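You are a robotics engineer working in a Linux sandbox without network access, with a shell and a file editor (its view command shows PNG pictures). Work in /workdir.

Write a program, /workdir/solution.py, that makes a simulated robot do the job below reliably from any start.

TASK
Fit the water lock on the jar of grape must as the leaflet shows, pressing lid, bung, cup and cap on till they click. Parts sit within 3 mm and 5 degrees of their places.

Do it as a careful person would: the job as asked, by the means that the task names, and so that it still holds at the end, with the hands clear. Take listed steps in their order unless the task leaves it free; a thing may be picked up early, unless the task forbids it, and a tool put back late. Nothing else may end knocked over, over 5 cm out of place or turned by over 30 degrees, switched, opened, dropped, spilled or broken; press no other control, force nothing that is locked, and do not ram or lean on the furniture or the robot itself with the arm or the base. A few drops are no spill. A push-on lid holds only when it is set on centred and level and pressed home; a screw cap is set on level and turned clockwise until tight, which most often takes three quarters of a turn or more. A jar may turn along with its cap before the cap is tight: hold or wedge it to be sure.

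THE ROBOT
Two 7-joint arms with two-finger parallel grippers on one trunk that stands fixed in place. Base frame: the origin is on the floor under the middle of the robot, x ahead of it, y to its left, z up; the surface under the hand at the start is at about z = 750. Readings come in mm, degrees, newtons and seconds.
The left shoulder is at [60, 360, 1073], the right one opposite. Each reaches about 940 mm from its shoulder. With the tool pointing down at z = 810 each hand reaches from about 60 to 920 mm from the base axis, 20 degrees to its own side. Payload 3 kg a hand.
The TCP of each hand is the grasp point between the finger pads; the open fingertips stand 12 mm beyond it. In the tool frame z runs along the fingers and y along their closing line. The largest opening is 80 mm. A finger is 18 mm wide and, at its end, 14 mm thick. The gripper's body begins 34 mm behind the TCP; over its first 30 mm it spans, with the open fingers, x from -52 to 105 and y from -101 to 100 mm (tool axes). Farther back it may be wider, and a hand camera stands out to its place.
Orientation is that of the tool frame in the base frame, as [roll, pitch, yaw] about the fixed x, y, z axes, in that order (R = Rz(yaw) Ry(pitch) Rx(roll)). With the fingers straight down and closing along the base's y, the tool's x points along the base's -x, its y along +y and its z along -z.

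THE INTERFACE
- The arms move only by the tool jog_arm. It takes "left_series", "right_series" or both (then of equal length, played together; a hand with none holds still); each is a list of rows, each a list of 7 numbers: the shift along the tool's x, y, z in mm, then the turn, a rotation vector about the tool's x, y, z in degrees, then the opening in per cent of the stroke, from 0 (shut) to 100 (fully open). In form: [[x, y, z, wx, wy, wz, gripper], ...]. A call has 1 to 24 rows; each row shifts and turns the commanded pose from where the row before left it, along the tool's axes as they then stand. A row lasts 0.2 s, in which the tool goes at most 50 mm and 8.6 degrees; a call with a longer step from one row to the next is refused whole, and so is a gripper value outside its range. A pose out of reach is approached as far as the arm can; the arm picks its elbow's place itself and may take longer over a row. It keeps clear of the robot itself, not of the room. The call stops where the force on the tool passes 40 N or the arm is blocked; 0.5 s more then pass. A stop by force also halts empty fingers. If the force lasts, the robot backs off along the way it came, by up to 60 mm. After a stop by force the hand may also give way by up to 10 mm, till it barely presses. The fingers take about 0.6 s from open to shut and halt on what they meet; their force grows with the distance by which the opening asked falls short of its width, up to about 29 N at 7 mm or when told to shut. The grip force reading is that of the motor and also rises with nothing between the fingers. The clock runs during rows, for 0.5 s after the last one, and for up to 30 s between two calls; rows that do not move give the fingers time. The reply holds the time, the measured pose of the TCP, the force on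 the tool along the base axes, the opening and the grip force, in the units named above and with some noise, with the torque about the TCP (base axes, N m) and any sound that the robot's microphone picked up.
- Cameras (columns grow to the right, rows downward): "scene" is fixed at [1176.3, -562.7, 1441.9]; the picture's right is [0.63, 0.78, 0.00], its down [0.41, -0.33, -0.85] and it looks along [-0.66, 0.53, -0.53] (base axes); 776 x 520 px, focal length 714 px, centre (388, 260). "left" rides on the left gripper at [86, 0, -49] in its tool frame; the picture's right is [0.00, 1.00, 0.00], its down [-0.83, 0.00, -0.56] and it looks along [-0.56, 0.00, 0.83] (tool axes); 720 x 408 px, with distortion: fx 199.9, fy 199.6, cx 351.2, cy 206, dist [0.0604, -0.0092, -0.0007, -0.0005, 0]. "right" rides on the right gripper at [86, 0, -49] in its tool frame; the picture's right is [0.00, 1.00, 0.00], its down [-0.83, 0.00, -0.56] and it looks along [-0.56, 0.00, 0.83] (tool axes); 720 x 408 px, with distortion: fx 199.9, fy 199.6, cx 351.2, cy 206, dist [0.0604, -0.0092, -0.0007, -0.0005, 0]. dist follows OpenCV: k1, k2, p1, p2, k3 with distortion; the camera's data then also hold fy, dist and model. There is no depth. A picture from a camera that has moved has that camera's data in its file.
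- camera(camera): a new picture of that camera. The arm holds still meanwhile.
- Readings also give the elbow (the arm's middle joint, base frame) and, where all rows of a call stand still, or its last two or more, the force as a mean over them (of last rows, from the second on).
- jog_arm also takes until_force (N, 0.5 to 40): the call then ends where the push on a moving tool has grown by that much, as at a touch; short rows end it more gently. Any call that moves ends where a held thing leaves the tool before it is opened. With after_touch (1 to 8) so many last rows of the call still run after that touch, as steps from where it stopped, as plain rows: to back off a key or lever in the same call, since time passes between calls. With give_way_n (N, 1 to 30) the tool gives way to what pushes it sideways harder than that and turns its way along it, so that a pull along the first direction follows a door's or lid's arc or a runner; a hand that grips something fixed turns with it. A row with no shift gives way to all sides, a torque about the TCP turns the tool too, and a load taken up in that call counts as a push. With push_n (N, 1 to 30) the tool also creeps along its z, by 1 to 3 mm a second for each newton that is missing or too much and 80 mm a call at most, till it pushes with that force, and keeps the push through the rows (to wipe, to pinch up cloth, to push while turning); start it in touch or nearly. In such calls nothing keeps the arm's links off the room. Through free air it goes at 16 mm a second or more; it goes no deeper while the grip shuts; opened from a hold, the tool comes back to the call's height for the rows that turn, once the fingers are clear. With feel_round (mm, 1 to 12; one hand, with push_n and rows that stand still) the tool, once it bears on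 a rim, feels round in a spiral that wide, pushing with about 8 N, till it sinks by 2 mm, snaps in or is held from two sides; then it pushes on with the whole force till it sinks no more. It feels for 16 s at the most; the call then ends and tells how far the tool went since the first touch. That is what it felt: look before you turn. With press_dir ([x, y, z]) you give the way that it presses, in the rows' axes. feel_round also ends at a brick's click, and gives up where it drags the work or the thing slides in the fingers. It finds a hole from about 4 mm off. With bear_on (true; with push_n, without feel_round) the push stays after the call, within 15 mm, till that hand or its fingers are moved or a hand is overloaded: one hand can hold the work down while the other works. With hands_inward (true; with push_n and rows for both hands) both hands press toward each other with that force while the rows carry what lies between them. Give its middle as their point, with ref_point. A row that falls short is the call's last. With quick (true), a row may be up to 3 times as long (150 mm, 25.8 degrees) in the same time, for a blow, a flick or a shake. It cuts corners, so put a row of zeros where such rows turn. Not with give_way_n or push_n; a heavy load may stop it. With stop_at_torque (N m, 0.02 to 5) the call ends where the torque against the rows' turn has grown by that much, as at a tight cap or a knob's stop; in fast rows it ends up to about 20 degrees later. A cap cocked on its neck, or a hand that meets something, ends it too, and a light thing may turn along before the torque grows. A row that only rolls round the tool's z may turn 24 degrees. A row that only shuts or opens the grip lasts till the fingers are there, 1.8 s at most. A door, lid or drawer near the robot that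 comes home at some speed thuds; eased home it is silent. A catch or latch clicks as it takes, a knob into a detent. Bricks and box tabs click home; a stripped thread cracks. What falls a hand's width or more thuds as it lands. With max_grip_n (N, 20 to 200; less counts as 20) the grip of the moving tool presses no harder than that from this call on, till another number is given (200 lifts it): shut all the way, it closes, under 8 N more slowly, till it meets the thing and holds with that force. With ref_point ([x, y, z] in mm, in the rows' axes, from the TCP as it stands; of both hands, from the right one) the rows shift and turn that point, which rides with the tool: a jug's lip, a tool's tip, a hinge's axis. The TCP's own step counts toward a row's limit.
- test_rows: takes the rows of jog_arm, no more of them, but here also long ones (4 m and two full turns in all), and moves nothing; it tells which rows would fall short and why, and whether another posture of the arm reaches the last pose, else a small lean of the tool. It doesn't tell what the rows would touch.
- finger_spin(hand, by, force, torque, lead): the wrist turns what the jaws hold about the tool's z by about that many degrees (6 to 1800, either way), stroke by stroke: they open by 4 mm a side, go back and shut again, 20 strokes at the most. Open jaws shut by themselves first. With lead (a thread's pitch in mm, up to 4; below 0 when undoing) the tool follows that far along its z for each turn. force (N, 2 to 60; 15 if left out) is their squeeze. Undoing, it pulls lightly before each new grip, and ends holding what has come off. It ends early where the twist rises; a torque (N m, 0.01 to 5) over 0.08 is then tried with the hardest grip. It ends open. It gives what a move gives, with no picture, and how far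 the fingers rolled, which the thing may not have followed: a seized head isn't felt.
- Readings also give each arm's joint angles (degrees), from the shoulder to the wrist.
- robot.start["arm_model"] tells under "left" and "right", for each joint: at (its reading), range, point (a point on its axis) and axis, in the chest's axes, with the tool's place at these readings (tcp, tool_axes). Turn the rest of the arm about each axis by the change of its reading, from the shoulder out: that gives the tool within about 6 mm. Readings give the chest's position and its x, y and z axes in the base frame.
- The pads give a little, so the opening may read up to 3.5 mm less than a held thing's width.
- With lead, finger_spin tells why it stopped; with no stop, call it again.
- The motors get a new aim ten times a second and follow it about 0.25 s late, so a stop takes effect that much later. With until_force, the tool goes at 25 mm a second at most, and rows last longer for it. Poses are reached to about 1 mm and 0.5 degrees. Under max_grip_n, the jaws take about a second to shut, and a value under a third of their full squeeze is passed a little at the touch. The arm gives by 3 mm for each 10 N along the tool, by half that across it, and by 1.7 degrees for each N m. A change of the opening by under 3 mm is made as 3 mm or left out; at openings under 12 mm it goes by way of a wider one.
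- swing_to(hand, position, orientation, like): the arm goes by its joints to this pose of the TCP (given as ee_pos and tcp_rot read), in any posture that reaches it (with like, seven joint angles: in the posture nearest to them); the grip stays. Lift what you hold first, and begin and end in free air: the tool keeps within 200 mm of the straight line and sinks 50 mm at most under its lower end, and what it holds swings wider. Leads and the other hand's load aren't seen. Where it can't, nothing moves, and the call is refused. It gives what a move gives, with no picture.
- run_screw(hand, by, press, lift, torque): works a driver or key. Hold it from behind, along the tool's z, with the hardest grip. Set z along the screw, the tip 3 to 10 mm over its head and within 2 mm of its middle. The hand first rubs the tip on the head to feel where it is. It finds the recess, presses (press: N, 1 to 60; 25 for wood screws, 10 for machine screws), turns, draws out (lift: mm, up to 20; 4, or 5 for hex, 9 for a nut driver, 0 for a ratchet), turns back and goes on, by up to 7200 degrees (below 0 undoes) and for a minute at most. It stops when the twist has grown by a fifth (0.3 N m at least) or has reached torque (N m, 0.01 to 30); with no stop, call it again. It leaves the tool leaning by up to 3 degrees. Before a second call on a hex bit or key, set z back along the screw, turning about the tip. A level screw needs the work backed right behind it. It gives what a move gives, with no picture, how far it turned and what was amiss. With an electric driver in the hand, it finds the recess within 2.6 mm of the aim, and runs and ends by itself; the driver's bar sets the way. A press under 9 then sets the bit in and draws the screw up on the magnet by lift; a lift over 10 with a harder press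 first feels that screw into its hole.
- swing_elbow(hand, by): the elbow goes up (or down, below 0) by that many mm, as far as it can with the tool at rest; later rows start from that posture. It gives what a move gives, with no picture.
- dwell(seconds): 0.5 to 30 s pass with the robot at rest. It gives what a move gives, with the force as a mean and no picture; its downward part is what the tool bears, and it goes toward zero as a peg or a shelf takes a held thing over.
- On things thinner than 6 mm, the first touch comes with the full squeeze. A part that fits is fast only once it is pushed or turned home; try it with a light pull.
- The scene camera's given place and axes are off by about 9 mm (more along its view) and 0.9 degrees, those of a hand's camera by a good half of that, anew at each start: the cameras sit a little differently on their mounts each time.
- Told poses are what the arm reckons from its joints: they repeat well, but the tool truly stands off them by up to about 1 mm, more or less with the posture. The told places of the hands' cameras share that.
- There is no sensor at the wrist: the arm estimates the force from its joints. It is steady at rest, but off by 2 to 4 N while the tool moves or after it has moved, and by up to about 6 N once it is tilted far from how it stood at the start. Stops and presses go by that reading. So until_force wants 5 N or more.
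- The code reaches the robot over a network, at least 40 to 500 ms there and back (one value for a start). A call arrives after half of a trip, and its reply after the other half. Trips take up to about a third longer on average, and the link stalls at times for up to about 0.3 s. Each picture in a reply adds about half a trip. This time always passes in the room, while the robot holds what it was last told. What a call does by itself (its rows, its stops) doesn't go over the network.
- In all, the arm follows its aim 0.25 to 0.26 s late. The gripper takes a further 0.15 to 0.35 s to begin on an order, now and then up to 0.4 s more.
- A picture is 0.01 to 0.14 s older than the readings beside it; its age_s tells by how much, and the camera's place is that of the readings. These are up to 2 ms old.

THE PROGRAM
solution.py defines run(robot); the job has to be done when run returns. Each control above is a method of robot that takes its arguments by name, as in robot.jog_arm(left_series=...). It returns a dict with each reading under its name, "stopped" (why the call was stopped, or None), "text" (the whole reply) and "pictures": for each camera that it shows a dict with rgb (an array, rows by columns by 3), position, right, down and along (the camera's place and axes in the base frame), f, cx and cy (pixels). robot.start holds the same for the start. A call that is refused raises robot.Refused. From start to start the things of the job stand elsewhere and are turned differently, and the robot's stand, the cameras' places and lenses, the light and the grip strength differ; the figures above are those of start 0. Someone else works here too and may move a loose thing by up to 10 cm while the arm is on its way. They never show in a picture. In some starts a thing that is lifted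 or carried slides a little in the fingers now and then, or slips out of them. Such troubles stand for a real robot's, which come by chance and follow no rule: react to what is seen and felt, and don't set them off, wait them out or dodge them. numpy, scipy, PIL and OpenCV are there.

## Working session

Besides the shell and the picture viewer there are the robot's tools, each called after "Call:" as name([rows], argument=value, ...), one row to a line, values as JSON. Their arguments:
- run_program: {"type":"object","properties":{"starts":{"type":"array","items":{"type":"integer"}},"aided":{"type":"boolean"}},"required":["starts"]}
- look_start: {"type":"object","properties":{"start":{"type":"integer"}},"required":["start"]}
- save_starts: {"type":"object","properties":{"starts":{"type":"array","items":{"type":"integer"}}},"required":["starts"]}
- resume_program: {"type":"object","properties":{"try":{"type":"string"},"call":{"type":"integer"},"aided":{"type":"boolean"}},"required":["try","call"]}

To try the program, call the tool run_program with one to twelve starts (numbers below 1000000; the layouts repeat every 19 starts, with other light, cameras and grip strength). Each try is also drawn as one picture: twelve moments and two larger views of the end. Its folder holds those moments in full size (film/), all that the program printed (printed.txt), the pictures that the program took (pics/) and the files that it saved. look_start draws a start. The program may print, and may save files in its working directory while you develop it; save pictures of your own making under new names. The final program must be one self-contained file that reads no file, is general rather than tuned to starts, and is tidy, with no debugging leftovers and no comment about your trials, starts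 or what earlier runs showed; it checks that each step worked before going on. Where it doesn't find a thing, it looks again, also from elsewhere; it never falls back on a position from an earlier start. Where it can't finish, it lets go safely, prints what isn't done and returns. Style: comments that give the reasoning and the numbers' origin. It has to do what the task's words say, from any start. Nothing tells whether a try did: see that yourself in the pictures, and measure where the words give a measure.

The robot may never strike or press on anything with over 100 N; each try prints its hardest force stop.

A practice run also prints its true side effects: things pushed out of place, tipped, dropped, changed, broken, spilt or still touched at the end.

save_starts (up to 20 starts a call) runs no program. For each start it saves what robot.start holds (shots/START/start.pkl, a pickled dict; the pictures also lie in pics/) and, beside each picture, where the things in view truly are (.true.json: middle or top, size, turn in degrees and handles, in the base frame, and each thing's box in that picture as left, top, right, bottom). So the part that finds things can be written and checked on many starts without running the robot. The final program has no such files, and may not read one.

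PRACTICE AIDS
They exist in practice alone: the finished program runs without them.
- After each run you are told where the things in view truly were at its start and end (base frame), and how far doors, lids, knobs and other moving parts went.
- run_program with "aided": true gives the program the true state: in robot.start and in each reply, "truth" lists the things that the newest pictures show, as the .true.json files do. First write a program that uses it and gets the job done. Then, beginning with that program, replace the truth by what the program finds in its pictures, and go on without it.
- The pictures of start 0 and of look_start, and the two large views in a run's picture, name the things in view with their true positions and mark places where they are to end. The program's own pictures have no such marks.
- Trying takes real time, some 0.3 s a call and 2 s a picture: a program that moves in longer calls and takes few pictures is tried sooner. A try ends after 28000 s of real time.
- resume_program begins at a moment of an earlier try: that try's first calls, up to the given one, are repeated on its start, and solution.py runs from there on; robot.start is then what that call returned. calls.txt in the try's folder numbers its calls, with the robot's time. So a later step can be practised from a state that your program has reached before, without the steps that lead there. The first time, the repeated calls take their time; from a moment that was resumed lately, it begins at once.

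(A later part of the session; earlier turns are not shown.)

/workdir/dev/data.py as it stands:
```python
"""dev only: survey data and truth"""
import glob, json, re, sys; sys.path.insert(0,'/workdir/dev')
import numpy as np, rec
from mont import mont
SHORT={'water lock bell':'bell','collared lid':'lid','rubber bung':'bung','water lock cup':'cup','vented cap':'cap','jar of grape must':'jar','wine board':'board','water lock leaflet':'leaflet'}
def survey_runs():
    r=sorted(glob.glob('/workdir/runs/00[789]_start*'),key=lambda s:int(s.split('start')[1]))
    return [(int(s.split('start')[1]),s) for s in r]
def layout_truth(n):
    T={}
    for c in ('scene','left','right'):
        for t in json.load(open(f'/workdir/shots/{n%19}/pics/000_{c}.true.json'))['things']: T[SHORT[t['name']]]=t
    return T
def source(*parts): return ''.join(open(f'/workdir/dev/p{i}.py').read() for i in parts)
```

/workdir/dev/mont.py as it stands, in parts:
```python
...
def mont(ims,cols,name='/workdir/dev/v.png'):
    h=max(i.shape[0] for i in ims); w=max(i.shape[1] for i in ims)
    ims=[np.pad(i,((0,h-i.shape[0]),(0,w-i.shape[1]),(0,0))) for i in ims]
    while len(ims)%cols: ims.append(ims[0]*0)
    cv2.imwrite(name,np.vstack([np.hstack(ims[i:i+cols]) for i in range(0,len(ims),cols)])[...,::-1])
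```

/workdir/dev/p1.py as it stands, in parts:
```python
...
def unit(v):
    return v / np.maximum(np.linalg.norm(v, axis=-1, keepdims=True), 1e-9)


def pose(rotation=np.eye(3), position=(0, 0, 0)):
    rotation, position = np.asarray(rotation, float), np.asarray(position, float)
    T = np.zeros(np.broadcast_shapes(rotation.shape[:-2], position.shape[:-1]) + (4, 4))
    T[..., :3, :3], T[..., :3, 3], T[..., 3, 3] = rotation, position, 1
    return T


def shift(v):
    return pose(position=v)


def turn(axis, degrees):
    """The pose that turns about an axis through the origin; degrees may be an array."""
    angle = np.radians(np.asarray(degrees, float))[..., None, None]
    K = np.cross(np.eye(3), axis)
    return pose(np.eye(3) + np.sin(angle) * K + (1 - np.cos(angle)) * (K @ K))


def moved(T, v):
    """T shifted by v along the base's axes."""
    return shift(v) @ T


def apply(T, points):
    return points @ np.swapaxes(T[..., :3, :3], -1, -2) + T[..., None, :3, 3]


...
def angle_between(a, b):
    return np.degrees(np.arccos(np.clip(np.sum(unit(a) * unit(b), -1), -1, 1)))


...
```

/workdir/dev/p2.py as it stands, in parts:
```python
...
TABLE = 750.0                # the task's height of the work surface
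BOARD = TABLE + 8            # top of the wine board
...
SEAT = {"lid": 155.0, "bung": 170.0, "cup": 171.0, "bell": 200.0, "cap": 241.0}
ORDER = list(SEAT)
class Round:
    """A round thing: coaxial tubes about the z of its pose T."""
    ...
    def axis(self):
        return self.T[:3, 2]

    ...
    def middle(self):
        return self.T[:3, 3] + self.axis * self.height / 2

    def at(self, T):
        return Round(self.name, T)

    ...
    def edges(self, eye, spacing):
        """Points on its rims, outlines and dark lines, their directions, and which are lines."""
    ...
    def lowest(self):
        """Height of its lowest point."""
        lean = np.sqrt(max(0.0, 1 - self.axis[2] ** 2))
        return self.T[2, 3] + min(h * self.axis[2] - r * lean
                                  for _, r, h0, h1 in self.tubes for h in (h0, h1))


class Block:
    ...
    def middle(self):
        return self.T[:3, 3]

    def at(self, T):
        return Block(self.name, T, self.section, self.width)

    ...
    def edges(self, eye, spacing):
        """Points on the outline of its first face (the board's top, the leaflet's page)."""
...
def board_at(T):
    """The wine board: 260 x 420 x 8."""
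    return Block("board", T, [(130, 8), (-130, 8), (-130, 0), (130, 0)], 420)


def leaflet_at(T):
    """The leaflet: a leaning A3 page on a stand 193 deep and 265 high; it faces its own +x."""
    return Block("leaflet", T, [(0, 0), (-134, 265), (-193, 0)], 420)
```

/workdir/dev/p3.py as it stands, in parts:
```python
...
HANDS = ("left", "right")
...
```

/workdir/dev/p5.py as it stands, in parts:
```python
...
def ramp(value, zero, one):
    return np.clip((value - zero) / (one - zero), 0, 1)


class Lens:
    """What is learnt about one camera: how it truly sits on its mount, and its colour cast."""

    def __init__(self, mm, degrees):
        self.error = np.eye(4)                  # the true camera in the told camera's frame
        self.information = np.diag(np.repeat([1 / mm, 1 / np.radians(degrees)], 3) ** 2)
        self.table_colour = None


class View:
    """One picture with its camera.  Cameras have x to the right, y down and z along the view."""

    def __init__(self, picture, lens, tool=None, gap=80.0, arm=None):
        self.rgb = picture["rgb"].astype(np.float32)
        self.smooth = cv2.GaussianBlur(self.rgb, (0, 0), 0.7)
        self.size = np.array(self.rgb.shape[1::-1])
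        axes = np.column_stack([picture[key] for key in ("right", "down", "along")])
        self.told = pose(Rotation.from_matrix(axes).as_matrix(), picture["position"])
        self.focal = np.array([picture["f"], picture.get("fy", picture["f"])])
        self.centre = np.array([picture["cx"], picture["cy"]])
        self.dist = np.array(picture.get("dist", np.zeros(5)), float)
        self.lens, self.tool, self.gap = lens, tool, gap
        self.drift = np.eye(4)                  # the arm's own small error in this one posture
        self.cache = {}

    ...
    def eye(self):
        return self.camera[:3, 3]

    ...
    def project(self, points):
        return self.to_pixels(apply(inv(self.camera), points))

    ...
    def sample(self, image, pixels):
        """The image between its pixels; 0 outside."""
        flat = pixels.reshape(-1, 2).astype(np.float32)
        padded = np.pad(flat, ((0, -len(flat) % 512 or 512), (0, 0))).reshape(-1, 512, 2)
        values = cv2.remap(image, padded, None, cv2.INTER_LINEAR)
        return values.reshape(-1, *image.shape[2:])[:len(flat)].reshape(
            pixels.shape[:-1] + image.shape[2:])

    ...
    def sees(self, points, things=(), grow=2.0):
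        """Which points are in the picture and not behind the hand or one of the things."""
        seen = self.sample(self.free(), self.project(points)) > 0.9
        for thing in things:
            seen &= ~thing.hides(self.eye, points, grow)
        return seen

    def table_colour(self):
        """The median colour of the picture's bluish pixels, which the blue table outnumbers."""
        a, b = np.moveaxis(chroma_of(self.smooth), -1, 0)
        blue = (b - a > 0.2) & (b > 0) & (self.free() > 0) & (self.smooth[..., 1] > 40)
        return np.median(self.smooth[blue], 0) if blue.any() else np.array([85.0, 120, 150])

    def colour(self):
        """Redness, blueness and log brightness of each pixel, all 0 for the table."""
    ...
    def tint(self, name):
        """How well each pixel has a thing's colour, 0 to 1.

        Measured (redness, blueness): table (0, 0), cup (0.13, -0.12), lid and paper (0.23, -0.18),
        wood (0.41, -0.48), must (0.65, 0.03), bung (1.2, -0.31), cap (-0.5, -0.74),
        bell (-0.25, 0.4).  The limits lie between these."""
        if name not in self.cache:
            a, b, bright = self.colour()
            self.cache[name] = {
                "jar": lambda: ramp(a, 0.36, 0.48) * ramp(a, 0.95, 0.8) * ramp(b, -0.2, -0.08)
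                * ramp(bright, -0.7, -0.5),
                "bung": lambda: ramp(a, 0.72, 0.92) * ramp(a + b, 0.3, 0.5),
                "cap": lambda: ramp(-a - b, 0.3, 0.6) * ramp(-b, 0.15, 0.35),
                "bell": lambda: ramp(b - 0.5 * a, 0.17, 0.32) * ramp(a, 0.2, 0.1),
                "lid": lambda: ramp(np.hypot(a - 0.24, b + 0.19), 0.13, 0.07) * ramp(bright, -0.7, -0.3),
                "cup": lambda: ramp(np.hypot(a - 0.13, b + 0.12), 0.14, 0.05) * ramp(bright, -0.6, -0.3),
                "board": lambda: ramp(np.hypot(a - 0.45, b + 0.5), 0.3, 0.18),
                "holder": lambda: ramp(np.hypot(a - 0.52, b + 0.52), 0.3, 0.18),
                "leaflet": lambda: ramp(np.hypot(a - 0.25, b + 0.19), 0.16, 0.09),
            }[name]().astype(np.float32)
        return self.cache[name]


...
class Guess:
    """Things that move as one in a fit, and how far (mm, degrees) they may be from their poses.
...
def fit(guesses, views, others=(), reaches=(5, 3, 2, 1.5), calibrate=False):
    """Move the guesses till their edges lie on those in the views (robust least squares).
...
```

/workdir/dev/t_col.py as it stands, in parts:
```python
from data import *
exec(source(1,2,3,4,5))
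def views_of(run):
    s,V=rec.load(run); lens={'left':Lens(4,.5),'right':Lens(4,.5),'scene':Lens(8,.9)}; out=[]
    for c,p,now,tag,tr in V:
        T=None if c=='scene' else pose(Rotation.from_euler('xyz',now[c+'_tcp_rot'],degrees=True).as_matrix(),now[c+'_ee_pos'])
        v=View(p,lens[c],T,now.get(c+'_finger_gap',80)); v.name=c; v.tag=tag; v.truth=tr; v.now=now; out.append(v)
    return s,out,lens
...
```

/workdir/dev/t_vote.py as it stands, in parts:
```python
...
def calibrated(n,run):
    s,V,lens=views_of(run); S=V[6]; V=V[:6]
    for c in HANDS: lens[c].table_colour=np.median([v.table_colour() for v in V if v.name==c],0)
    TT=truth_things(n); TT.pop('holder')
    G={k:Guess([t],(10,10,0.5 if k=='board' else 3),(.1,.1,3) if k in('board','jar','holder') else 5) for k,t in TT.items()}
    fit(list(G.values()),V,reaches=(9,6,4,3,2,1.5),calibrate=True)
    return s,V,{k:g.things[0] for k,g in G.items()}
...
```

View /workdir/dev/v.png

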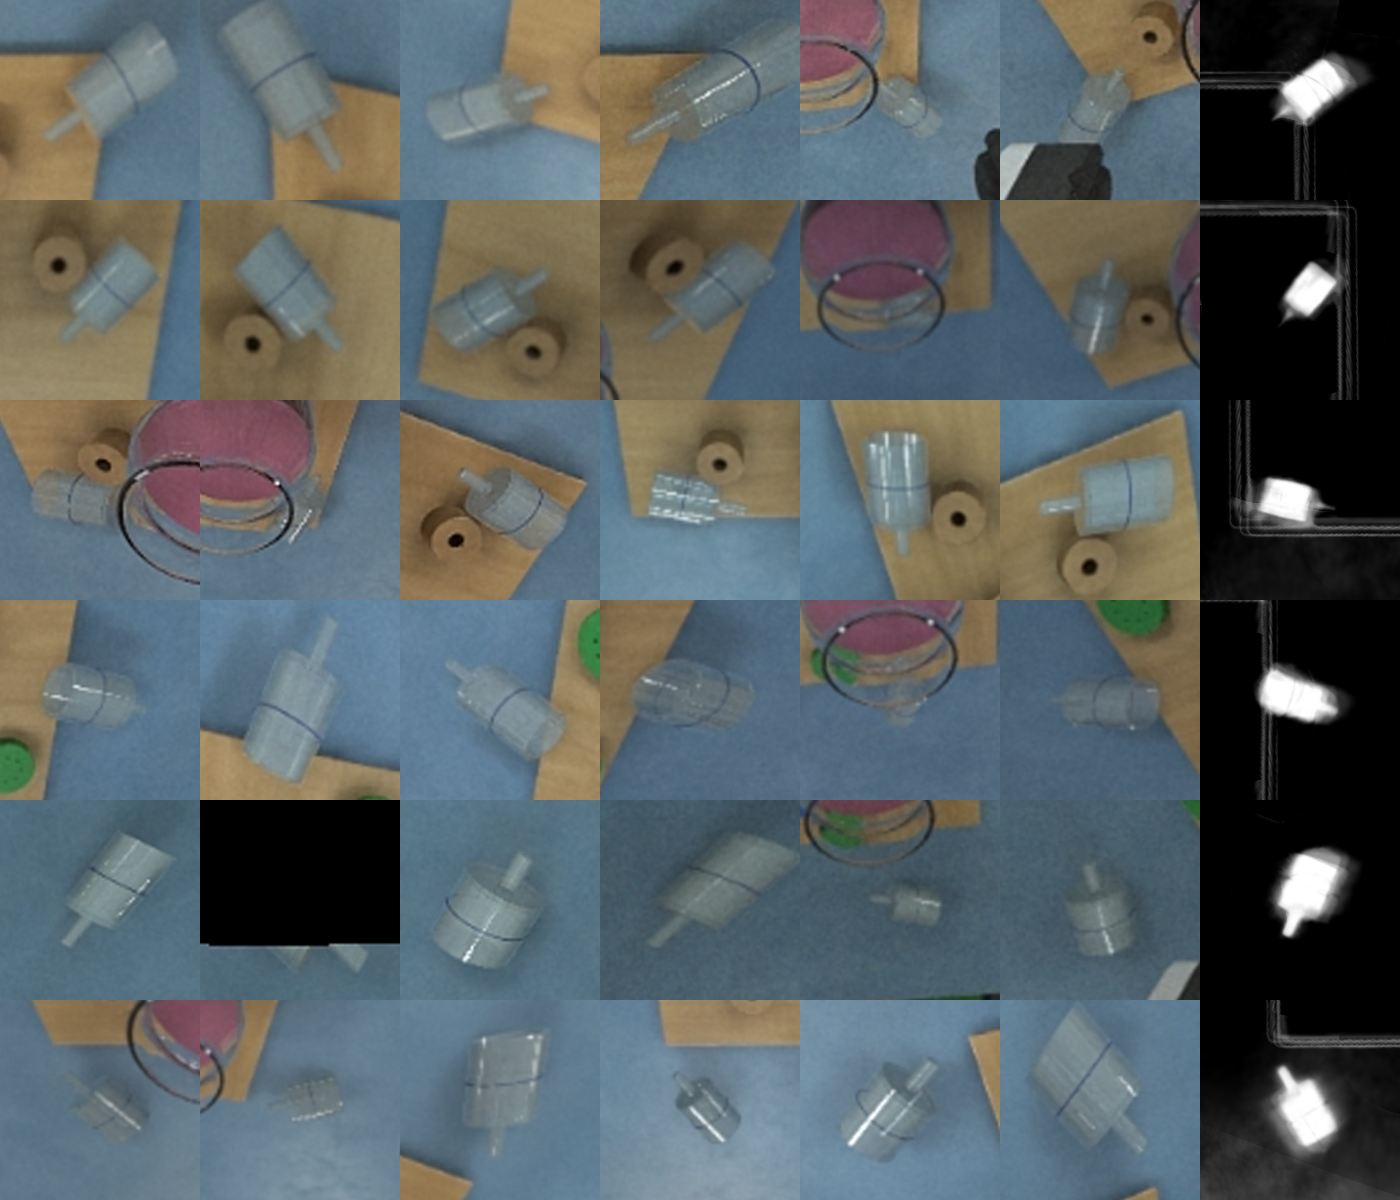

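```bash
cd /workdir/dev; cat > t_lvl.py <<'E'
from t_vote import *
def votes(name, views, points, things=()):
    flat = points.reshape(-1, 3)
    seen = np.array([view.sees(flat, things) for view in views])
    tint = np.array([view.sample(view.tint(name), view.project(flat)) for view in views])
    return ((seen * tint).sum(0) / (seen.sum(0) + 0.3)).reshape(points.shape[:-1])
ims=[]
for n,run in survey_runs()[:6]:
    s,V,TT=calibrated(n,run); j=TT['jar'].T[:3,3]
    g=np.stack(np.meshgrid(np.arange(-80,80.),np.arange(-80,80.),[0],indexing='ij'),-1)[:,:,0]
    r=[(votes('jar',V,g+[j[0],j[1],z])**4).sum() for z in range(840,900,5)]
    print(n,np.round(r).astype(int), np.sqrt((votes('jar',V,g+[j[0],j[1],840+5*np.argmax(r)])>.5).sum()/np.pi))
    b=TT['board'].middle; sg=np.sign(layout_truth(n)['jar']['yaw'])
    for v in V:
        u=v.project((b+[-70*sg,120*sg,22])[None])[0]; M=np.array([[4,0,4*(25-u[0])],[0,4,4*(25-u[1])]])
        ims.append(cv2.warpAffine(v.rgb,M,(200,200),flags=cv2.INTER_CUBIC).clip(0,255).astype(np.uint8))
        v.cache['hole']=ramp(v.colour()[2],-0.7,-1.2).astype(np.float32)
    best=[]
    for z in range(776,796,2):
        P=g[40:120,40:120]+[b[0]-70*sg,b[1]+120*sg,z]; m=votes('hole',V,P,[TT['jar']])**3
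        c=ndimage.center_of_mass(m); best.append((m.sum().round(),z,((np.array(c)-40)*sg+[-70,120]).round(1)))
    print('  ',max(best,key=lambda t:t[0]))
mont(ims,6)
E
python t_lvl.py
```

```text
19 [4420 4691 4986 5276 5535 5640 5203 4469 3766 3106 2548 2074] 53.33904538619642
   (np.float64(23.0), 786, array([-60.5, 125.2]))
20 [4392 4648 4923 5236 5485 5610 5231 4512 3816 3179 2614 2135] 53.13575717396171
   (np.float64(27.0), 786, array([-59.9, 125.5]))
21 [4524 4801 5085 5381 5665 5752 5325 4589 3878 3238 2673 2170] 53.37185748555827
   (np.float64(29.0), 784, array([-60.1, 126.2]))
22 [4189 4471 4755 5050 5323 5493 5173 4449 3737 3090 2530 2057] 53.141747338816316
   (np.float64(36.0), 786, array([-58.6, 126.1]))
23 [4589 4904 5205 5510 5776 5901 5481 4740 4011 3348 2763 2240] 53.249455078199695
   (np.float64(19.0), 786, array([-60.7, 124.6]))
24 [4682 5020 5336 5635 5875 5957 5490 4725 3981 3309 2706 2169] 53.58019096169412
   (np.float64(11.0), 784, array([-59.5, 125.8]))
```

View /workdir/dev/v.png

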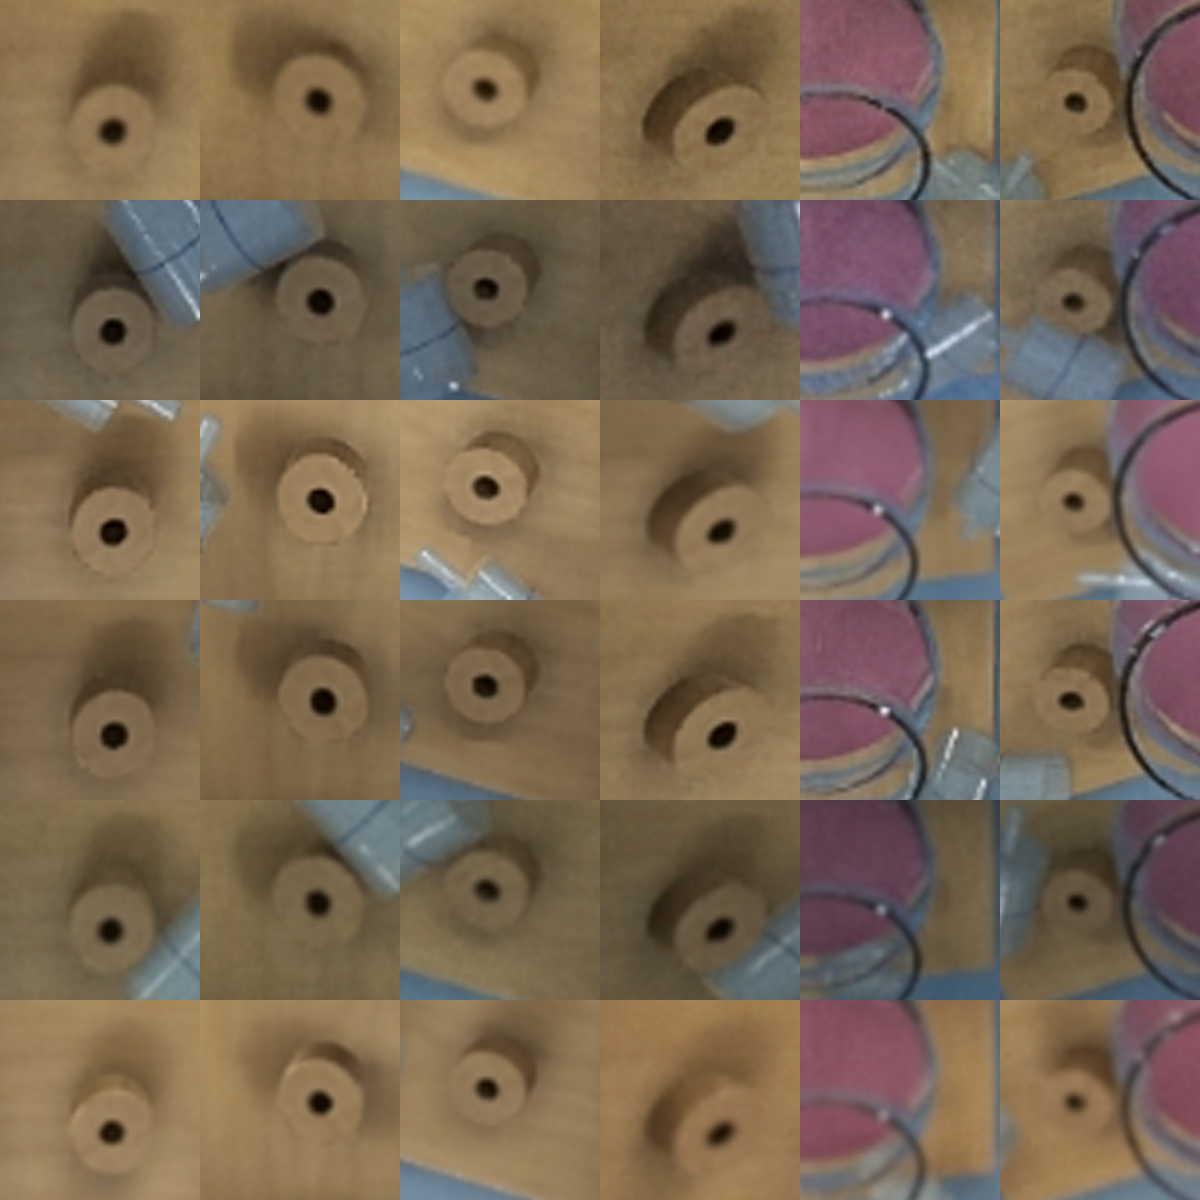

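```bash
cd /workdir/dev; cat > t_crop.py <<'E'
from t_vote import *
ims=[]
for n,run in survey_runs():
    T=layout_truth(n)
    for k in ('bell','bung'):
        if T[k]['tilt']==0: continue
        s,V,TT=calibrated(n,run); c=np.array(T[k]['centre'],float)
        for v in V:
            u=v.project(c[None])[0]; M=np.array([[4,0,4*(20-u[0])],[0,4,4*(20-u[1])]])
            ims.append(cv2.warpAffine(v.rgb*1.3,M,(160,160),flags=cv2.INTER_CUBIC).clip(0,255).astype(np.uint8))
mont(ims,6)
E
python t_crop.py
```

```text
(no output)
```

View /workdir/dev/v.png

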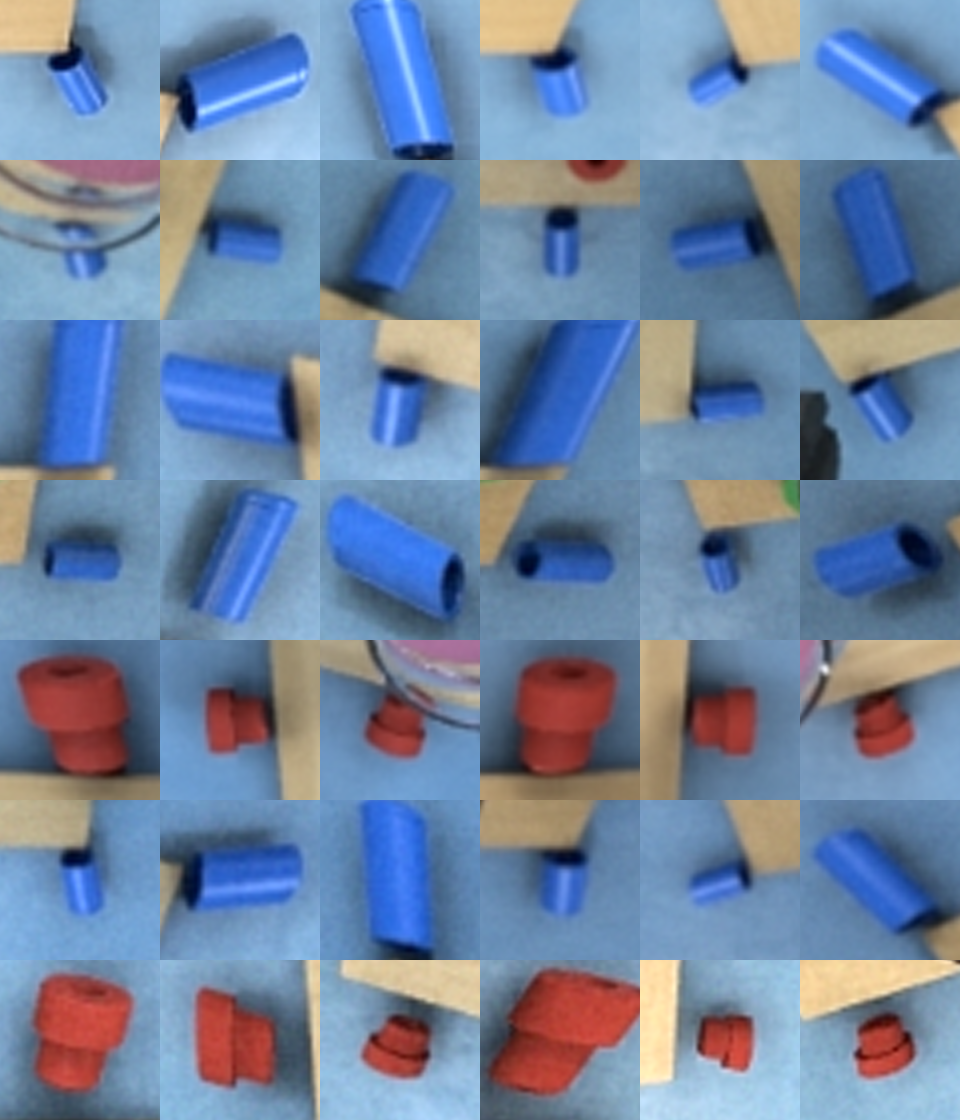

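```bash
cd /workdir/dev; cat > p6.py <<'E'
# ------------------------------------------------------------------------------ finding things

MUST = BOARD + 107           # level of the must in the jar


def ring(radius, z, count=16):
    a = np.linspace(0, 2 * np.pi, count, endpoint=False)
    return np.column_stack([radius * np.cos(a), radius * np.sin(a), np.full(count, z)])


def disc(radius, z):
    return np.vstack([ring(radius * k / 3, z, 6 * k) for k in (1, 2, 3)])


def votes(name, views, things, points):
    """How well the points have a thing's colour, 0 to 1, in the views that see them."""
    flat = points.reshape(-1, 3)
    seen = np.array([view.sees(flat, things) for view in views])
    tint = np.array([view.sample(view.tint(name), view.project(flat)) for view in views])
    return ((seen * tint).sum(0) / (seen.sum(0) + 0.3)).reshape(points.shape[:-1])


def slide(name, views, things, centre, half, cell, shapes):
    """Slide shapes over a square about the centre; gives the places and each shape's scores there.

    A shape is two sets of points: those that should have the thing's colour, those that shouldn't.
    Only on a thing itself do all views agree on its colour, so the votes are squared."""
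    shapes = [[np.round(points / cell).astype(int) for points in shape] for shape in shapes]
    every = np.vstack([points for shape in shapes for points in shape])
    reach, levels, n = np.abs(every[:, :2]).max(), np.unique(every[:, 2]), int(half / cell)
    steps = np.arange(-n - reach, n + reach + 1) * cell
    grid = np.stack(np.meshgrid(centre[0] + steps, centre[1] + steps, levels * cell, indexing="ij"), -1)
    windows = np.lib.stride_tricks.sliding_window_view(
        votes(name, views, things, grid) ** 2, (2 * n + 1, 2 * n + 1), (0, 1))

    def mean(p):
        return windows[p[:, 0] + reach, p[:, 1] + reach, np.searchsorted(levels, p[:, 2])].mean(0)

    places = grid[reach:-reach, reach:-reach, 0].reshape(-1, 3) * [1, 1, 0]
    return places, np.array([(mean(inside) - mean(outside)).ravel() for inside, outside in shapes])


def best_of(places, scores):
    shape, place = np.unravel_index(scores.argmax(), scores.shape)
    return shape, places[place], scores.max()


def find_jar(views, lidded):
    """The jar, by the pink disc of its must or by the lid on it; None if it is not seen."""
    name, z, radius = ("lid", BOARD + SEAT["lid"] + 13, 42) if lidded else ("jar", MUST, 50)
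    _, place, score = best_of(*slide(name, views, [], (650, 0), 480, 5.0,
                                     [(disc(radius, z), ring(radius + 22, z))]))
    return Round("jar", shift(place + BOARD * Z)) if score > 0.2 else None


def find_board(views, things, near):
    def frame(grow):
        x, y = 130 + grow, 210 + grow
        return np.array([p for u in np.linspace(-0.9, 0.9, 9) for s in (-1, 1)
                         for p in ((u * x, s * y, BOARD), (s * x, u * y, BOARD))])

    turns = turn(Z, np.arange(-90, 90, 3))
    shape, place, score = best_of(*slide("board", views, things, near, 180, 4.0,
                                         [(apply(T, frame(-10)), apply(T, frame(10))) for T in turns]))
    return board_at(moved(turns[shape], place + TABLE * Z)) if score > 0.2 else None


def find_holder(views, things, board):
    """The wooden peg on the board that the cup can stand in: a dark hole with wood all round."""
    top = BOARD + 28
    places, dark = slide("hole", views, things, board.middle, 220, 2.0, [(disc(3, top), ring(12, top))])
    likely = places[np.argsort(-dark[0])[:400]]
    wood = votes("board", views, things, likely[:, None] + ring(12, top)).mean(1)
    score = np.sort(dark[0])[::-1][:400] * (wood > 0.6)
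    return Round("holder", shift(likely[score.argmax()] + BOARD * Z)) if score.max() > 0.1 else None


def find_leaflet(views, things, near):
    """The leaflet beside the board, by its white page and the bare table round that."""
    def page(u, y):
        return [-134 * u, y, TABLE + 265 * u]

    across = np.linspace(-195, 195, 9)
    inside = np.array([page(u, y) for u in (0.04, 0.25, 0.5) for y in across])
    outside = np.array([[14, y, TABLE] for y in across]
                       + [page(u, y) for u in (0.04, 0.25, 0.5) for y in (-226, 226)])
    turns = turn(Z, np.arange(0, 360, 4))
    shape, place, score = best_of(*slide("leaflet", views, things, near, 520, 8.0,
                                         [(apply(T, inside), apply(T, outside)) for T in turns]))
    return leaflet_at(moved(turns[shape], place + TABLE * Z)) if score > 0.2 else None


# Leans of a part's axis from upright at which it can rest: standing, propped on the board's edge,
# lying, upside down.
LEANS = {"lid": (0, 10, 155, 180), "bung": (0, 18, 72, 90, 180), "cup": (0, 78, 90, 102, 180),
         "bell": (0, 72, 90), "cap": (0, 18, 162, 180)}


def resting_ways(name):
    """The part in each way that it may rest, its middle over the origin."""
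    ways = []
    for lean in LEANS[name]:
        for yaw in np.linspace(0, 360, 1 + int(30 * np.sin(np.radians(lean))), endpoint=False):
            part = Round(name, turn(Z, yaw) @ turn(Y, lean))
            for ground in (TABLE, (TABLE + BOARD) / 2, BOARD):
                ways.append(part.at(moved(part.T, [*-part.middle[:2], ground - part.lowest()])))
    return ways


def right_way_round(bell, views, things):
    """The bell's outline is the same both ways: its open end is the one that looks black."""
    body = bell.middle + bell.radius * unit(Z - bell.axis * bell.axis[2]) * (abs(bell.axis[2]) < 0.9)
    darkness = []
    for sign in (-1, 1):
        end = bell.middle + sign * bell.axis * bell.height / 2
        facing = [view for view in views if view.sees(np.array([end, body]), things).all()
                  and angle_between(view.eye - end, sign * bell.axis) < 72]
        # An open end is under half as bright as the wall; an end that is not seen counts between.
        darkness.append(np.median([np.diff(view.sample(view.colour()[2], view.project(
            np.array([end, body]))))[0] for view in facing] or [0.55]))
    flip = shift(bell.height * Z) @ turn(X, 180)
    return bell.at(bell.T @ flip) if darkness[1] > darkness[0] else bell


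def find_part(name, views, things, near):
    """A loose part: patches of its colour, then its ways of resting there, then its edges."""
    ways = resting_ways(name)
    size = np.hypot(ways[0].radius, ways[0].height / 2)
    places, (score,) = slide(name, views, things, near, 440, 4.0, [
        (disc(0.8 * ways[0].radius, BOARD + 12), ring(size + 12, BOARD + 12))])
    skin = np.vstack([ring(r - 1.5, h, 12) for _, r, h0, h1 in ways[0].tubes
                      for h in (h0 + 1, h1 - 1)])
    shapes = [(apply(way.T, skin), ring(size + 12, way.middle[2])) for way in ways]
    for _ in range(3):
        patch = places[score.argmax()]
        if score.max() < 0.1:
            break
        score[np.linalg.norm(places - patch, axis=1) < 40] = 0
        spots, scores = slide(name, views, things, patch, 20, 2.0, shapes)
        guesses = []
        for k in np.argsort(-scores.max(1)):
            way = ways[k].at(moved(ways[k].T, spots[scores[k].argmax()]))
            if len(guesses) < 4 and all(angle_between(way.axis, g.things[0].axis) > 25 for g in guesses):
                guesses.append(Guess([way], (5, 5, 3), 8))
        for guess in guesses:
            fit([guess], views, things, (4, 3, 2, 1.5))
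        best = max(guesses, key=lambda guess: guess.agreement)
        part = best.things[0]
        if best.agreement > 0.5 and TABLE - 5 < part.lowest() < BOARD + 6:
            return right_way_round(part, views, things) if name == "bell" else part
    return None
E
python - <<'E'
import re
s=open('/workdir/dev/p5.py').read()
s=s.replace('''                "holder": lambda: ramp(np.hypot(a - 0.52, b + 0.52), 0.3, 0.18),
''','''                "hole": lambda: ramp(cv2.GaussianBlur(bright, (0, 0), 4) - bright, 0.2, 0.5),
''').replace(", gap=80.0, arm=None):",", gap=80.0):")
s=s.replace('''    def __init__(self, mm, degrees):
        self.error = np.eye(4)                  # the true camera in the told camera's frame
        self.information = np.diag(np.repeat([1 / mm, 1 / np.radians(degrees)], 3) ** 2)
''','''    def __init__(self):
        self.error = np.eye(4)                  # the true camera in the told camera's frame
        # A hand camera is off by some 4 mm across its view, twice that along it, and 0.6 degrees.
        self.information = np.diag(1 / np.r_[4, 4, 8, np.radians([0.6] * 3)] ** 2)
''')
open('/workdir/dev/p5.py','w').write(s)
s=open('/workdir/dev/t_col.py').read()
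s=s.replace("source(1,2,3,4,5)","source(1,2,3,4,5,6)").replace("lens={'left':Lens(4,.5),'right':Lens(4,.5),'scene':Lens(8,.9)}","lens={c:Lens() for c in ('left','right','scene')}")
open('/workdir/dev/t_col.py','w').write(s)
E
cat > t_find.py <<'E'
from t_fit import *
def detect(n,run,verbose=True):
    s,V,lens=views_of(run); V=V[:6]; T=layout_truth(n); tt=[time.time()]
    V0=[View(p,lens[c],None if c=='scene' else pose(Rotation.from_euler('xyz',s[c+'_tcp_rot'],degrees=True).as_matrix(),s[c+'_ee_pos'])) for c,p in s['pictures'].items()]
    j0=find_jar(V0,False)
    for c in HANDS: lens[c].table_colour=np.median([v.table_colour() for v in V if v.name==c],0)
    jar=find_jar(V,False); board=find_board(V,[jar],jar.middle); tt.append(time.time())
    G=[Guess([jar],(10,10,1),.1),Guess([board],(10,10,.3),(.1,.1,3))]
    fit(G,V,reaches=(12,9,6,4,3,2),calibrate=True); jar,board=[g.things[0] for g in G]; tt.append(time.time())
    leaf=find_leaflet(V,[jar],jar.middle); tt.append(time.time())
    g=Guess([leaf],(10,10,1),(.5,.5,3)); fit([g],V,[jar],(6,4,3,2)); leaf=g.things[0]
    holder=find_holder(V,[jar,leaf],board); tt.append(time.time())
    P={k:find_part(k,V,[jar,leaf],jar.middle) for k in ORDER}; tt.append(time.time())
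    if verbose:
        j=np.array(T['jar']['centre'])
        lc=apply(leaf.T,np.array([[-96.5,0,132]]))[0]
        print(n,'j0',None if j0 is None else (j0.middle-j)[:2].round(),'jar',(jar.middle-j).round(1),'%.2f %.2f'%(G[0].agreement,G[1].agreement),'leaf',(lc-T['leaflet']['centre']).round(),'%.2f'%g.agreement,'hold',holder and (holder.middle-board.middle).round()[:2],np.diff(tt).round(1))
        print('    ',*[f"{k}:None" if p is None else f"{k}{(p.middle-T[k]['centre']).round().astype(int)} {angle_between(p.axis,Z):.0f}/{T[k]['tilt']}" for k,p in P.items()],flush=True)
    return s,V,dict(jar=jar,board=board,leaflet=leaf,holder=holder,**P)
if __name__=='__main__':
    out={}
    for n,run in survey_runs():
        s,V,S=detect(n,run); out[n%19]={k:v and v.T for k,v in S.items()}
    import pickle; pickle.dump(out,open('scenes.pkl','wb'))
E
python t_find.py
```

```text
19 j0 [  0. -15.] jar [ 0.  -0.3  0.5] 0.94 0.86 leaf [ 0. 10.  3.] 0.67 hold [-60. 126.] [0.3 0.1 0.2 0.2 3.6]
     lid[ 1 -1  0] 10/9 bung[ 0 -1 -1] 6/0 cup:None bell:None cap[ 0  1 -1] 20/20
20 j0 [ 5. -5.] jar [-0.1  0.3  1.1] 0.92 0.94 leaf [-2.  0.  2.] 0.90 hold [-60. 126.] [0.4 0.1 0.2 0.2 3.9]
     lid[0 0 0] 1/0 bung[-2 -3  4] 72/0 cup:None bell:None cap[1 0 0] 179/0
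21 j0 [ 0. -5.] jar [-0.6 -1.2  0.7] 0.94 0.85 leaf [-3. -1.  1.] 0.84 hold [-60. 126.] [0.3 0.2 0.2 0.2 3.9]
     lid[ 0 -2  0] 1/0 bung[-2 -5  4] 69/0 cup:None bell[ 0 -2  0] 90/90 cap[ 0 -1 -1] 3/0
22 j0 [-5. 10.] jar [-0.9  0.1  1.2] 0.91 0.87 leaf [-5.  2.  2.] 0.86 hold [-58. 126.] [0.3 0.2 0.2 0.2 3.7]
     lid[-3  0  0] 1/0 bung[ 0 -1  0] 3/0 cup:None bell:None cap[ 0 -1  0] 2/0
23 j0 [  5. -10.] jar [ 0.8 -0.3  1.1] 0.91 0.96 leaf [ 1. -2.  0.] 0.81 hold [-60. 124.] [0.3 0.1 0.2 0.1 3.6]
     lid[ 2 -1  0] 1/0 bung[ 1 -1  5] 88/0 cup:None bell[2 1 0] 87/90 cap[1 1 0] 1/0
24 j0 [5. 0.] jar [-0.5 -0.2  0.9] 0.91 0.83 leaf [-3. -0.  1.] 0.83 hold [-60. 126.] [0.3 0.2 0.2 0.2 2.6]
     lid[ 0 -2  5] 10/0 bung[-1  1  5] 87/0 cup[0 0 0] 90/90 bell:None cap[ 0  0 -1] 4/0
25 j0 [0. 0.] jar [ 0.2 -0.7  0.8] 0.93 0.82 leaf [-2. -1.  2.] 0.87 hold [-60. 126.] [0.3 0.1 0.2 0.1 3.7]
     lid[ 0 -1  0] 9/9 bung[-1 -4  2] 90/0 cup:None bell:None cap[ 0 -1  0] 163/17Traceback (most recent call last):
  File "/workdir/dev/t_find.py", line 23, in <module>
    s,V,S=detect(n,run); out[n%19]={k:v and v.T for k,v in S.items()}
          ~~~~~~^^^^^^^
  File "/workdir/dev/t_find.py", line 17, in detect
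    print(n,'j0',None if j0 is None else (j0.middle-j)[:2].round(),'jar',(jar.middle-j).round(1),'%.2f %.2f'%(G[0].agreement,G[1].agreement),'leaf',(lc-T['leaflet']['centre']).round(),'%.2f'%g.agreement,'hold',holder and (holder.middle-board.middle).round()[:2],np.diff(tt).round(1))
                                                                                                                                                        ~^^^^^^^^^^^
KeyError: 'leaflet'
```

```bash
cd /workdir/dev; cat > t_dbg.py <<'E'
from t_fit import *
import pickle
def prep(n):
    run=dict(survey_runs())[n]
    s,V,lens=views_of(run); V=V[:6]
    for c in HANDS: lens[c].table_colour=np.median([v.table_colour() for v in V if v.name==c],0)
    jar=find_jar(V,False); board=find_board(V,[jar],jar.middle)
    G=[Guess([jar],(10,10,1),.1),Guess([board],(10,10,.3),(.1,.1,3))]
    fit(G,V,reaches=(12,9,6,4,3,2),calibrate=True); jar,board=[g.things[0] for g in G]
    leaf=find_leaflet(V,[jar],jar.middle)
    return V,jar,board,leaf
if __name__=='__main__':
  for n in (19,20,21):
    V,jar,board,leaf=prep(n); things=[jar,leaf]; T=layout_truth(n)
    for name in ('bung','cup','bell','cap'):
        ways = resting_ways(name); views=V
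        size = np.hypot(ways[0].radius, ways[0].height / 2)
        places, (score,) = slide(name, views, things, jar.middle, 440, 4.0, [(disc(0.8 * ways[0].radius, BOARD + 12), ring(size + 12, BOARD + 12))])
        skin = np.vstack([ring(r - 1.5, h, 12) for _, r, h0, h1 in ways[0].tubes for h in (h0 + 1, h1 - 1)])
        shapes = [(apply(way.T, skin), ring(size + 12, way.middle[2])) for way in ways]
        patch = places[score.argmax()]
        spots, scores = slide(name, views, things, patch, 20, 2.0, shapes)
        print(n,name,T[name]['tilt'],'patch',(patch-T[name]['centre'])[:2].round(),score.max().round(2))
        guesses=[];sc=[]
        for k in np.argsort(-scores.max(1)):
            way = ways[k].at(moved(ways[k].T, spots[scores[k].argmax()]))
            if len(guesses) < 4 and all(angle_between(way.axis, g.things[0].axis) > 25 for g in guesses):
                guesses.append(Guess([way], (5, 5, 3), 8)); sc.append(scores[k].max())
        for g,c in zip(guesses,sc):
            a=g.things[0]; fit([g], views, things, (4, 3, 2, 1.5)); b=g.things[0]
            print('    %.2f'%c,(a.middle-T[name]['centre']).round(),angle_between(a.axis,Z).round(),'->',(b.middle-T[name]['centre']).round(),angle_between(b.axis,Z).round(),'%.2f'%g.agreement,g.seen,b.lowest().round())
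E
python t_dbg.py
```

```text
19 bung 0 patch [ 1. -1.] 0.79
    0.69 [ 1. -1.  4.] 90.0 -> [-0.  1.  5.] 90.0 0.50 172.0 759.0
    0.69 [-1. -1. -1.] 18.0 -> [ 0. -1. -1.] 6.0 0.93 146.0 756.0
    0.68 [ 1. -1.  3.] 72.0 -> [-2.  1.  4.] 64.0 0.56 150.0 759.0
    0.68 [-1.  1.  4.] 90.0 -> [ 3. -2.  4.] 94.0 0.61 176.0 757.0
19 cup 90 patch [-13.  17.] 0.82
    0.70 [ 1. 31. -4.] 90.0 -> [-1. 30. -3.] 88.0 0.10 490.0 755.0
    0.70 [-13.  27.   0.] 90.0 -> [-15.  24.  -2.] 91.0 0.18 457.0 756.0
    0.69 [-27.  19.   0.] 90.0 -> [-26.  21.   1.] 95.0 0.14 460.0 756.0
    0.68 [-1.  9.  3.] 78.0 -> [-3.  9. -2.] 82.0 0.19 534.0 755.0
19 bell 0 patch [ 4. -1.] 0.47
    0.50 [-14. -11.  -7.] 72.0 -> [-10.  -9.   1.] 58.0 0.28 191.0 758.0
    0.48 [18.  7. -3.] 72.0 -> [12.  6.  3.] 56.0 0.30 191.0 761.0
    0.46 [20. -3. -8.] 90.0 -> [19. -3. -9.] 86.0 0.12 195.0 756.0
    0.44 [ -6. -17.  -3.] 72.0 -> [ -5. -15.   1.] 54.0 0.30 201.0 758.0
19 cap 20 patch [ 0. -0.] 0.9
    0.86 [ 0.  2. -1.] 18.0 -> [-0.  1. -1.] 20.0 0.95 243.0 749.0
    0.86 [ 0.  2. -1.] 162.0 -> [-0.  1. -0.] 162.0 0.94 287.0 751.0
    0.62 [ 0.  2. -1.] 162.0 -> [-0.  1. -0.] 162.0 0.91 288.0 751.0
    0.60 [ 2.  2. -1.] 162.0 -> [-0.  1.  0.] 165.0 0.65 280.0 752.0
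20 bung 0 patch [1. 0.] 0.81
    0.69 [-1.  0.  4.] 90.0 -> [ 1. -1.  5.] 84.0 0.60 184.0 760.0
    0.69 [1. 0. 3.] 72.0 -> [-2. -3.  4.] 72.0 0.64 201.0 759.0
    0.69 [ 1. -2.  4.] 90.0 -> [-1.  2.  5.] 92.0 0.59 208.0 759.0
    0.68 [-1.  0.  3.] 72.0 -> [1. 1. 6.] 65.0 0.57 179.0 761.0
20 cup 90 patch [-15.  -3.] 0.79
    0.69 [ 3. -7. -0.] 102.0 -> [ 3. -4.  2.] 102.0 0.15 472.0 752.0
    0.69 [-25.  13.  -4.] 90.0 -> [-24.  14.  -6.] 88.0 0.11 488.0 752.0
    0.68 [-5.  9.  0.] 90.0 -> [-4.  8.  1.] 92.0 0.14 468.0 757.0
    0.67 [-29. -11.   0.] 90.0 -> [-26. -10.   1.] 86.0 0.14 482.0 758.0
20 bell 0 patch [4. 0.] 0.81
    0.63 [16. 12. -8.] 90.0 -> [ 10.   8. -11.] 90.0 0.32 169.0 756.0
    0.63 [-16.   0.  -7.] 72.0 -> [-21.   3. -10.] 74.0 0.25 198.0 752.0
    0.62 [-4. 18. -8.] 90.0 -> [ -4.  15. -12.] 91.0 0.23 186.0 754.0
    0.62 [20.  2. -8.] 90.0 -> [ 12.   1. -10.] 96.0 0.36 172.0 755.0
20 cap 0 patch [2. 1.] 0.9
    0.87 [-0.  1.  3.] 162.0 -> [1. 0. 0.] 179.0 1.00 247.0 757.0
    0.86 [-0. -1. -1.] 18.0 -> [ 1.  0. -0.] 3.0 1.00 216.0 757.0
    0.82 [-0.  1. -1.] 18.0 -> [ 1.  0. -0.] 3.0 1.00 218.0 756.0
    0.80 [-0.  1. -1.] 162.0 -> [ 1.  0. -0.] 177.0 0.99 256.0 757.0
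21 bung 0 patch [ 1. -3.] 0.79
    0.69 [-1. -1.  4.] 90.0 -> [ 2. -3.  4.] 90.0 0.54 221.0 758.0
    0.69 [-1. -3.  4.] 90.0 -> [-1. -0.  4.] 91.0 0.60 206.0 758.0
    0.68 [-1. -1.  3.] 72.0 -> [-2. -5.  4.] 69.0 0.64 201.0 760.0
    0.68 [-1. -1.  3.] 72.0 -> [ 1. -1.  6.] 64.0 0.60 176.0 760.0
21 cup 90 patch [-13. -17.] 0.82
    0.70 [-11.  -1.   3.] 78.0 -> [-9. -3.  0.] 79.0 0.19 484.0 756.0
    0.69 [-31.  -3.  -4.] 90.0 -> [-28.  -7.  -4.] 94.0 0.13 455.0 751.0
    0.69 [ -9. -29.  -0.] 102.0 -> [-10. -27.  -2.] 103.0 0.17 446.0 747.0
    0.69 [ 7. -3. -0.] 102.0 -> [ 7. -2.  2.] 97.0 0.17 455.0 755.0
21 bell 90 patch [-1. -3.] 0.89
    0.70 [-3. -5.  0.] 90.0 -> [-0. -2. -0.] 90.0 0.88 237.0 749.0
    0.68 [5. 5. 0.] 90.0 -> [ 1. -1.  0.] 85.0 0.76 201.0 748.0
    0.68 [-5. 11.  0.] 90.0 -> [-1. 11.  1.] 89.0 0.29 215.0 750.0
    0.67 [-5. 13.  0.] 90.0 -> [-7.  8. -0.] 92.0 0.25 211.0 749.0
21 cap 0 patch [-1. -0.] 0.87
    0.83 [-1. -2. -1.] 18.0 -> [-0. -1. -0.] 3.0 0.99 189.0 756.0
    0.83 [-1. -0. -1.] 162.0 -> [-0. -1. -0.] 177.0 0.98 201.0 756.0
    0.83 [-1. -0. -1.] 18.0 -> [-0. -1. -1.] 3.0 1.00 185.0 756.0
    0.82 [-1. -0.  3.] 162.0 -> [-0. -1. -0.] 177.0 1.00 204.0 757.0
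```

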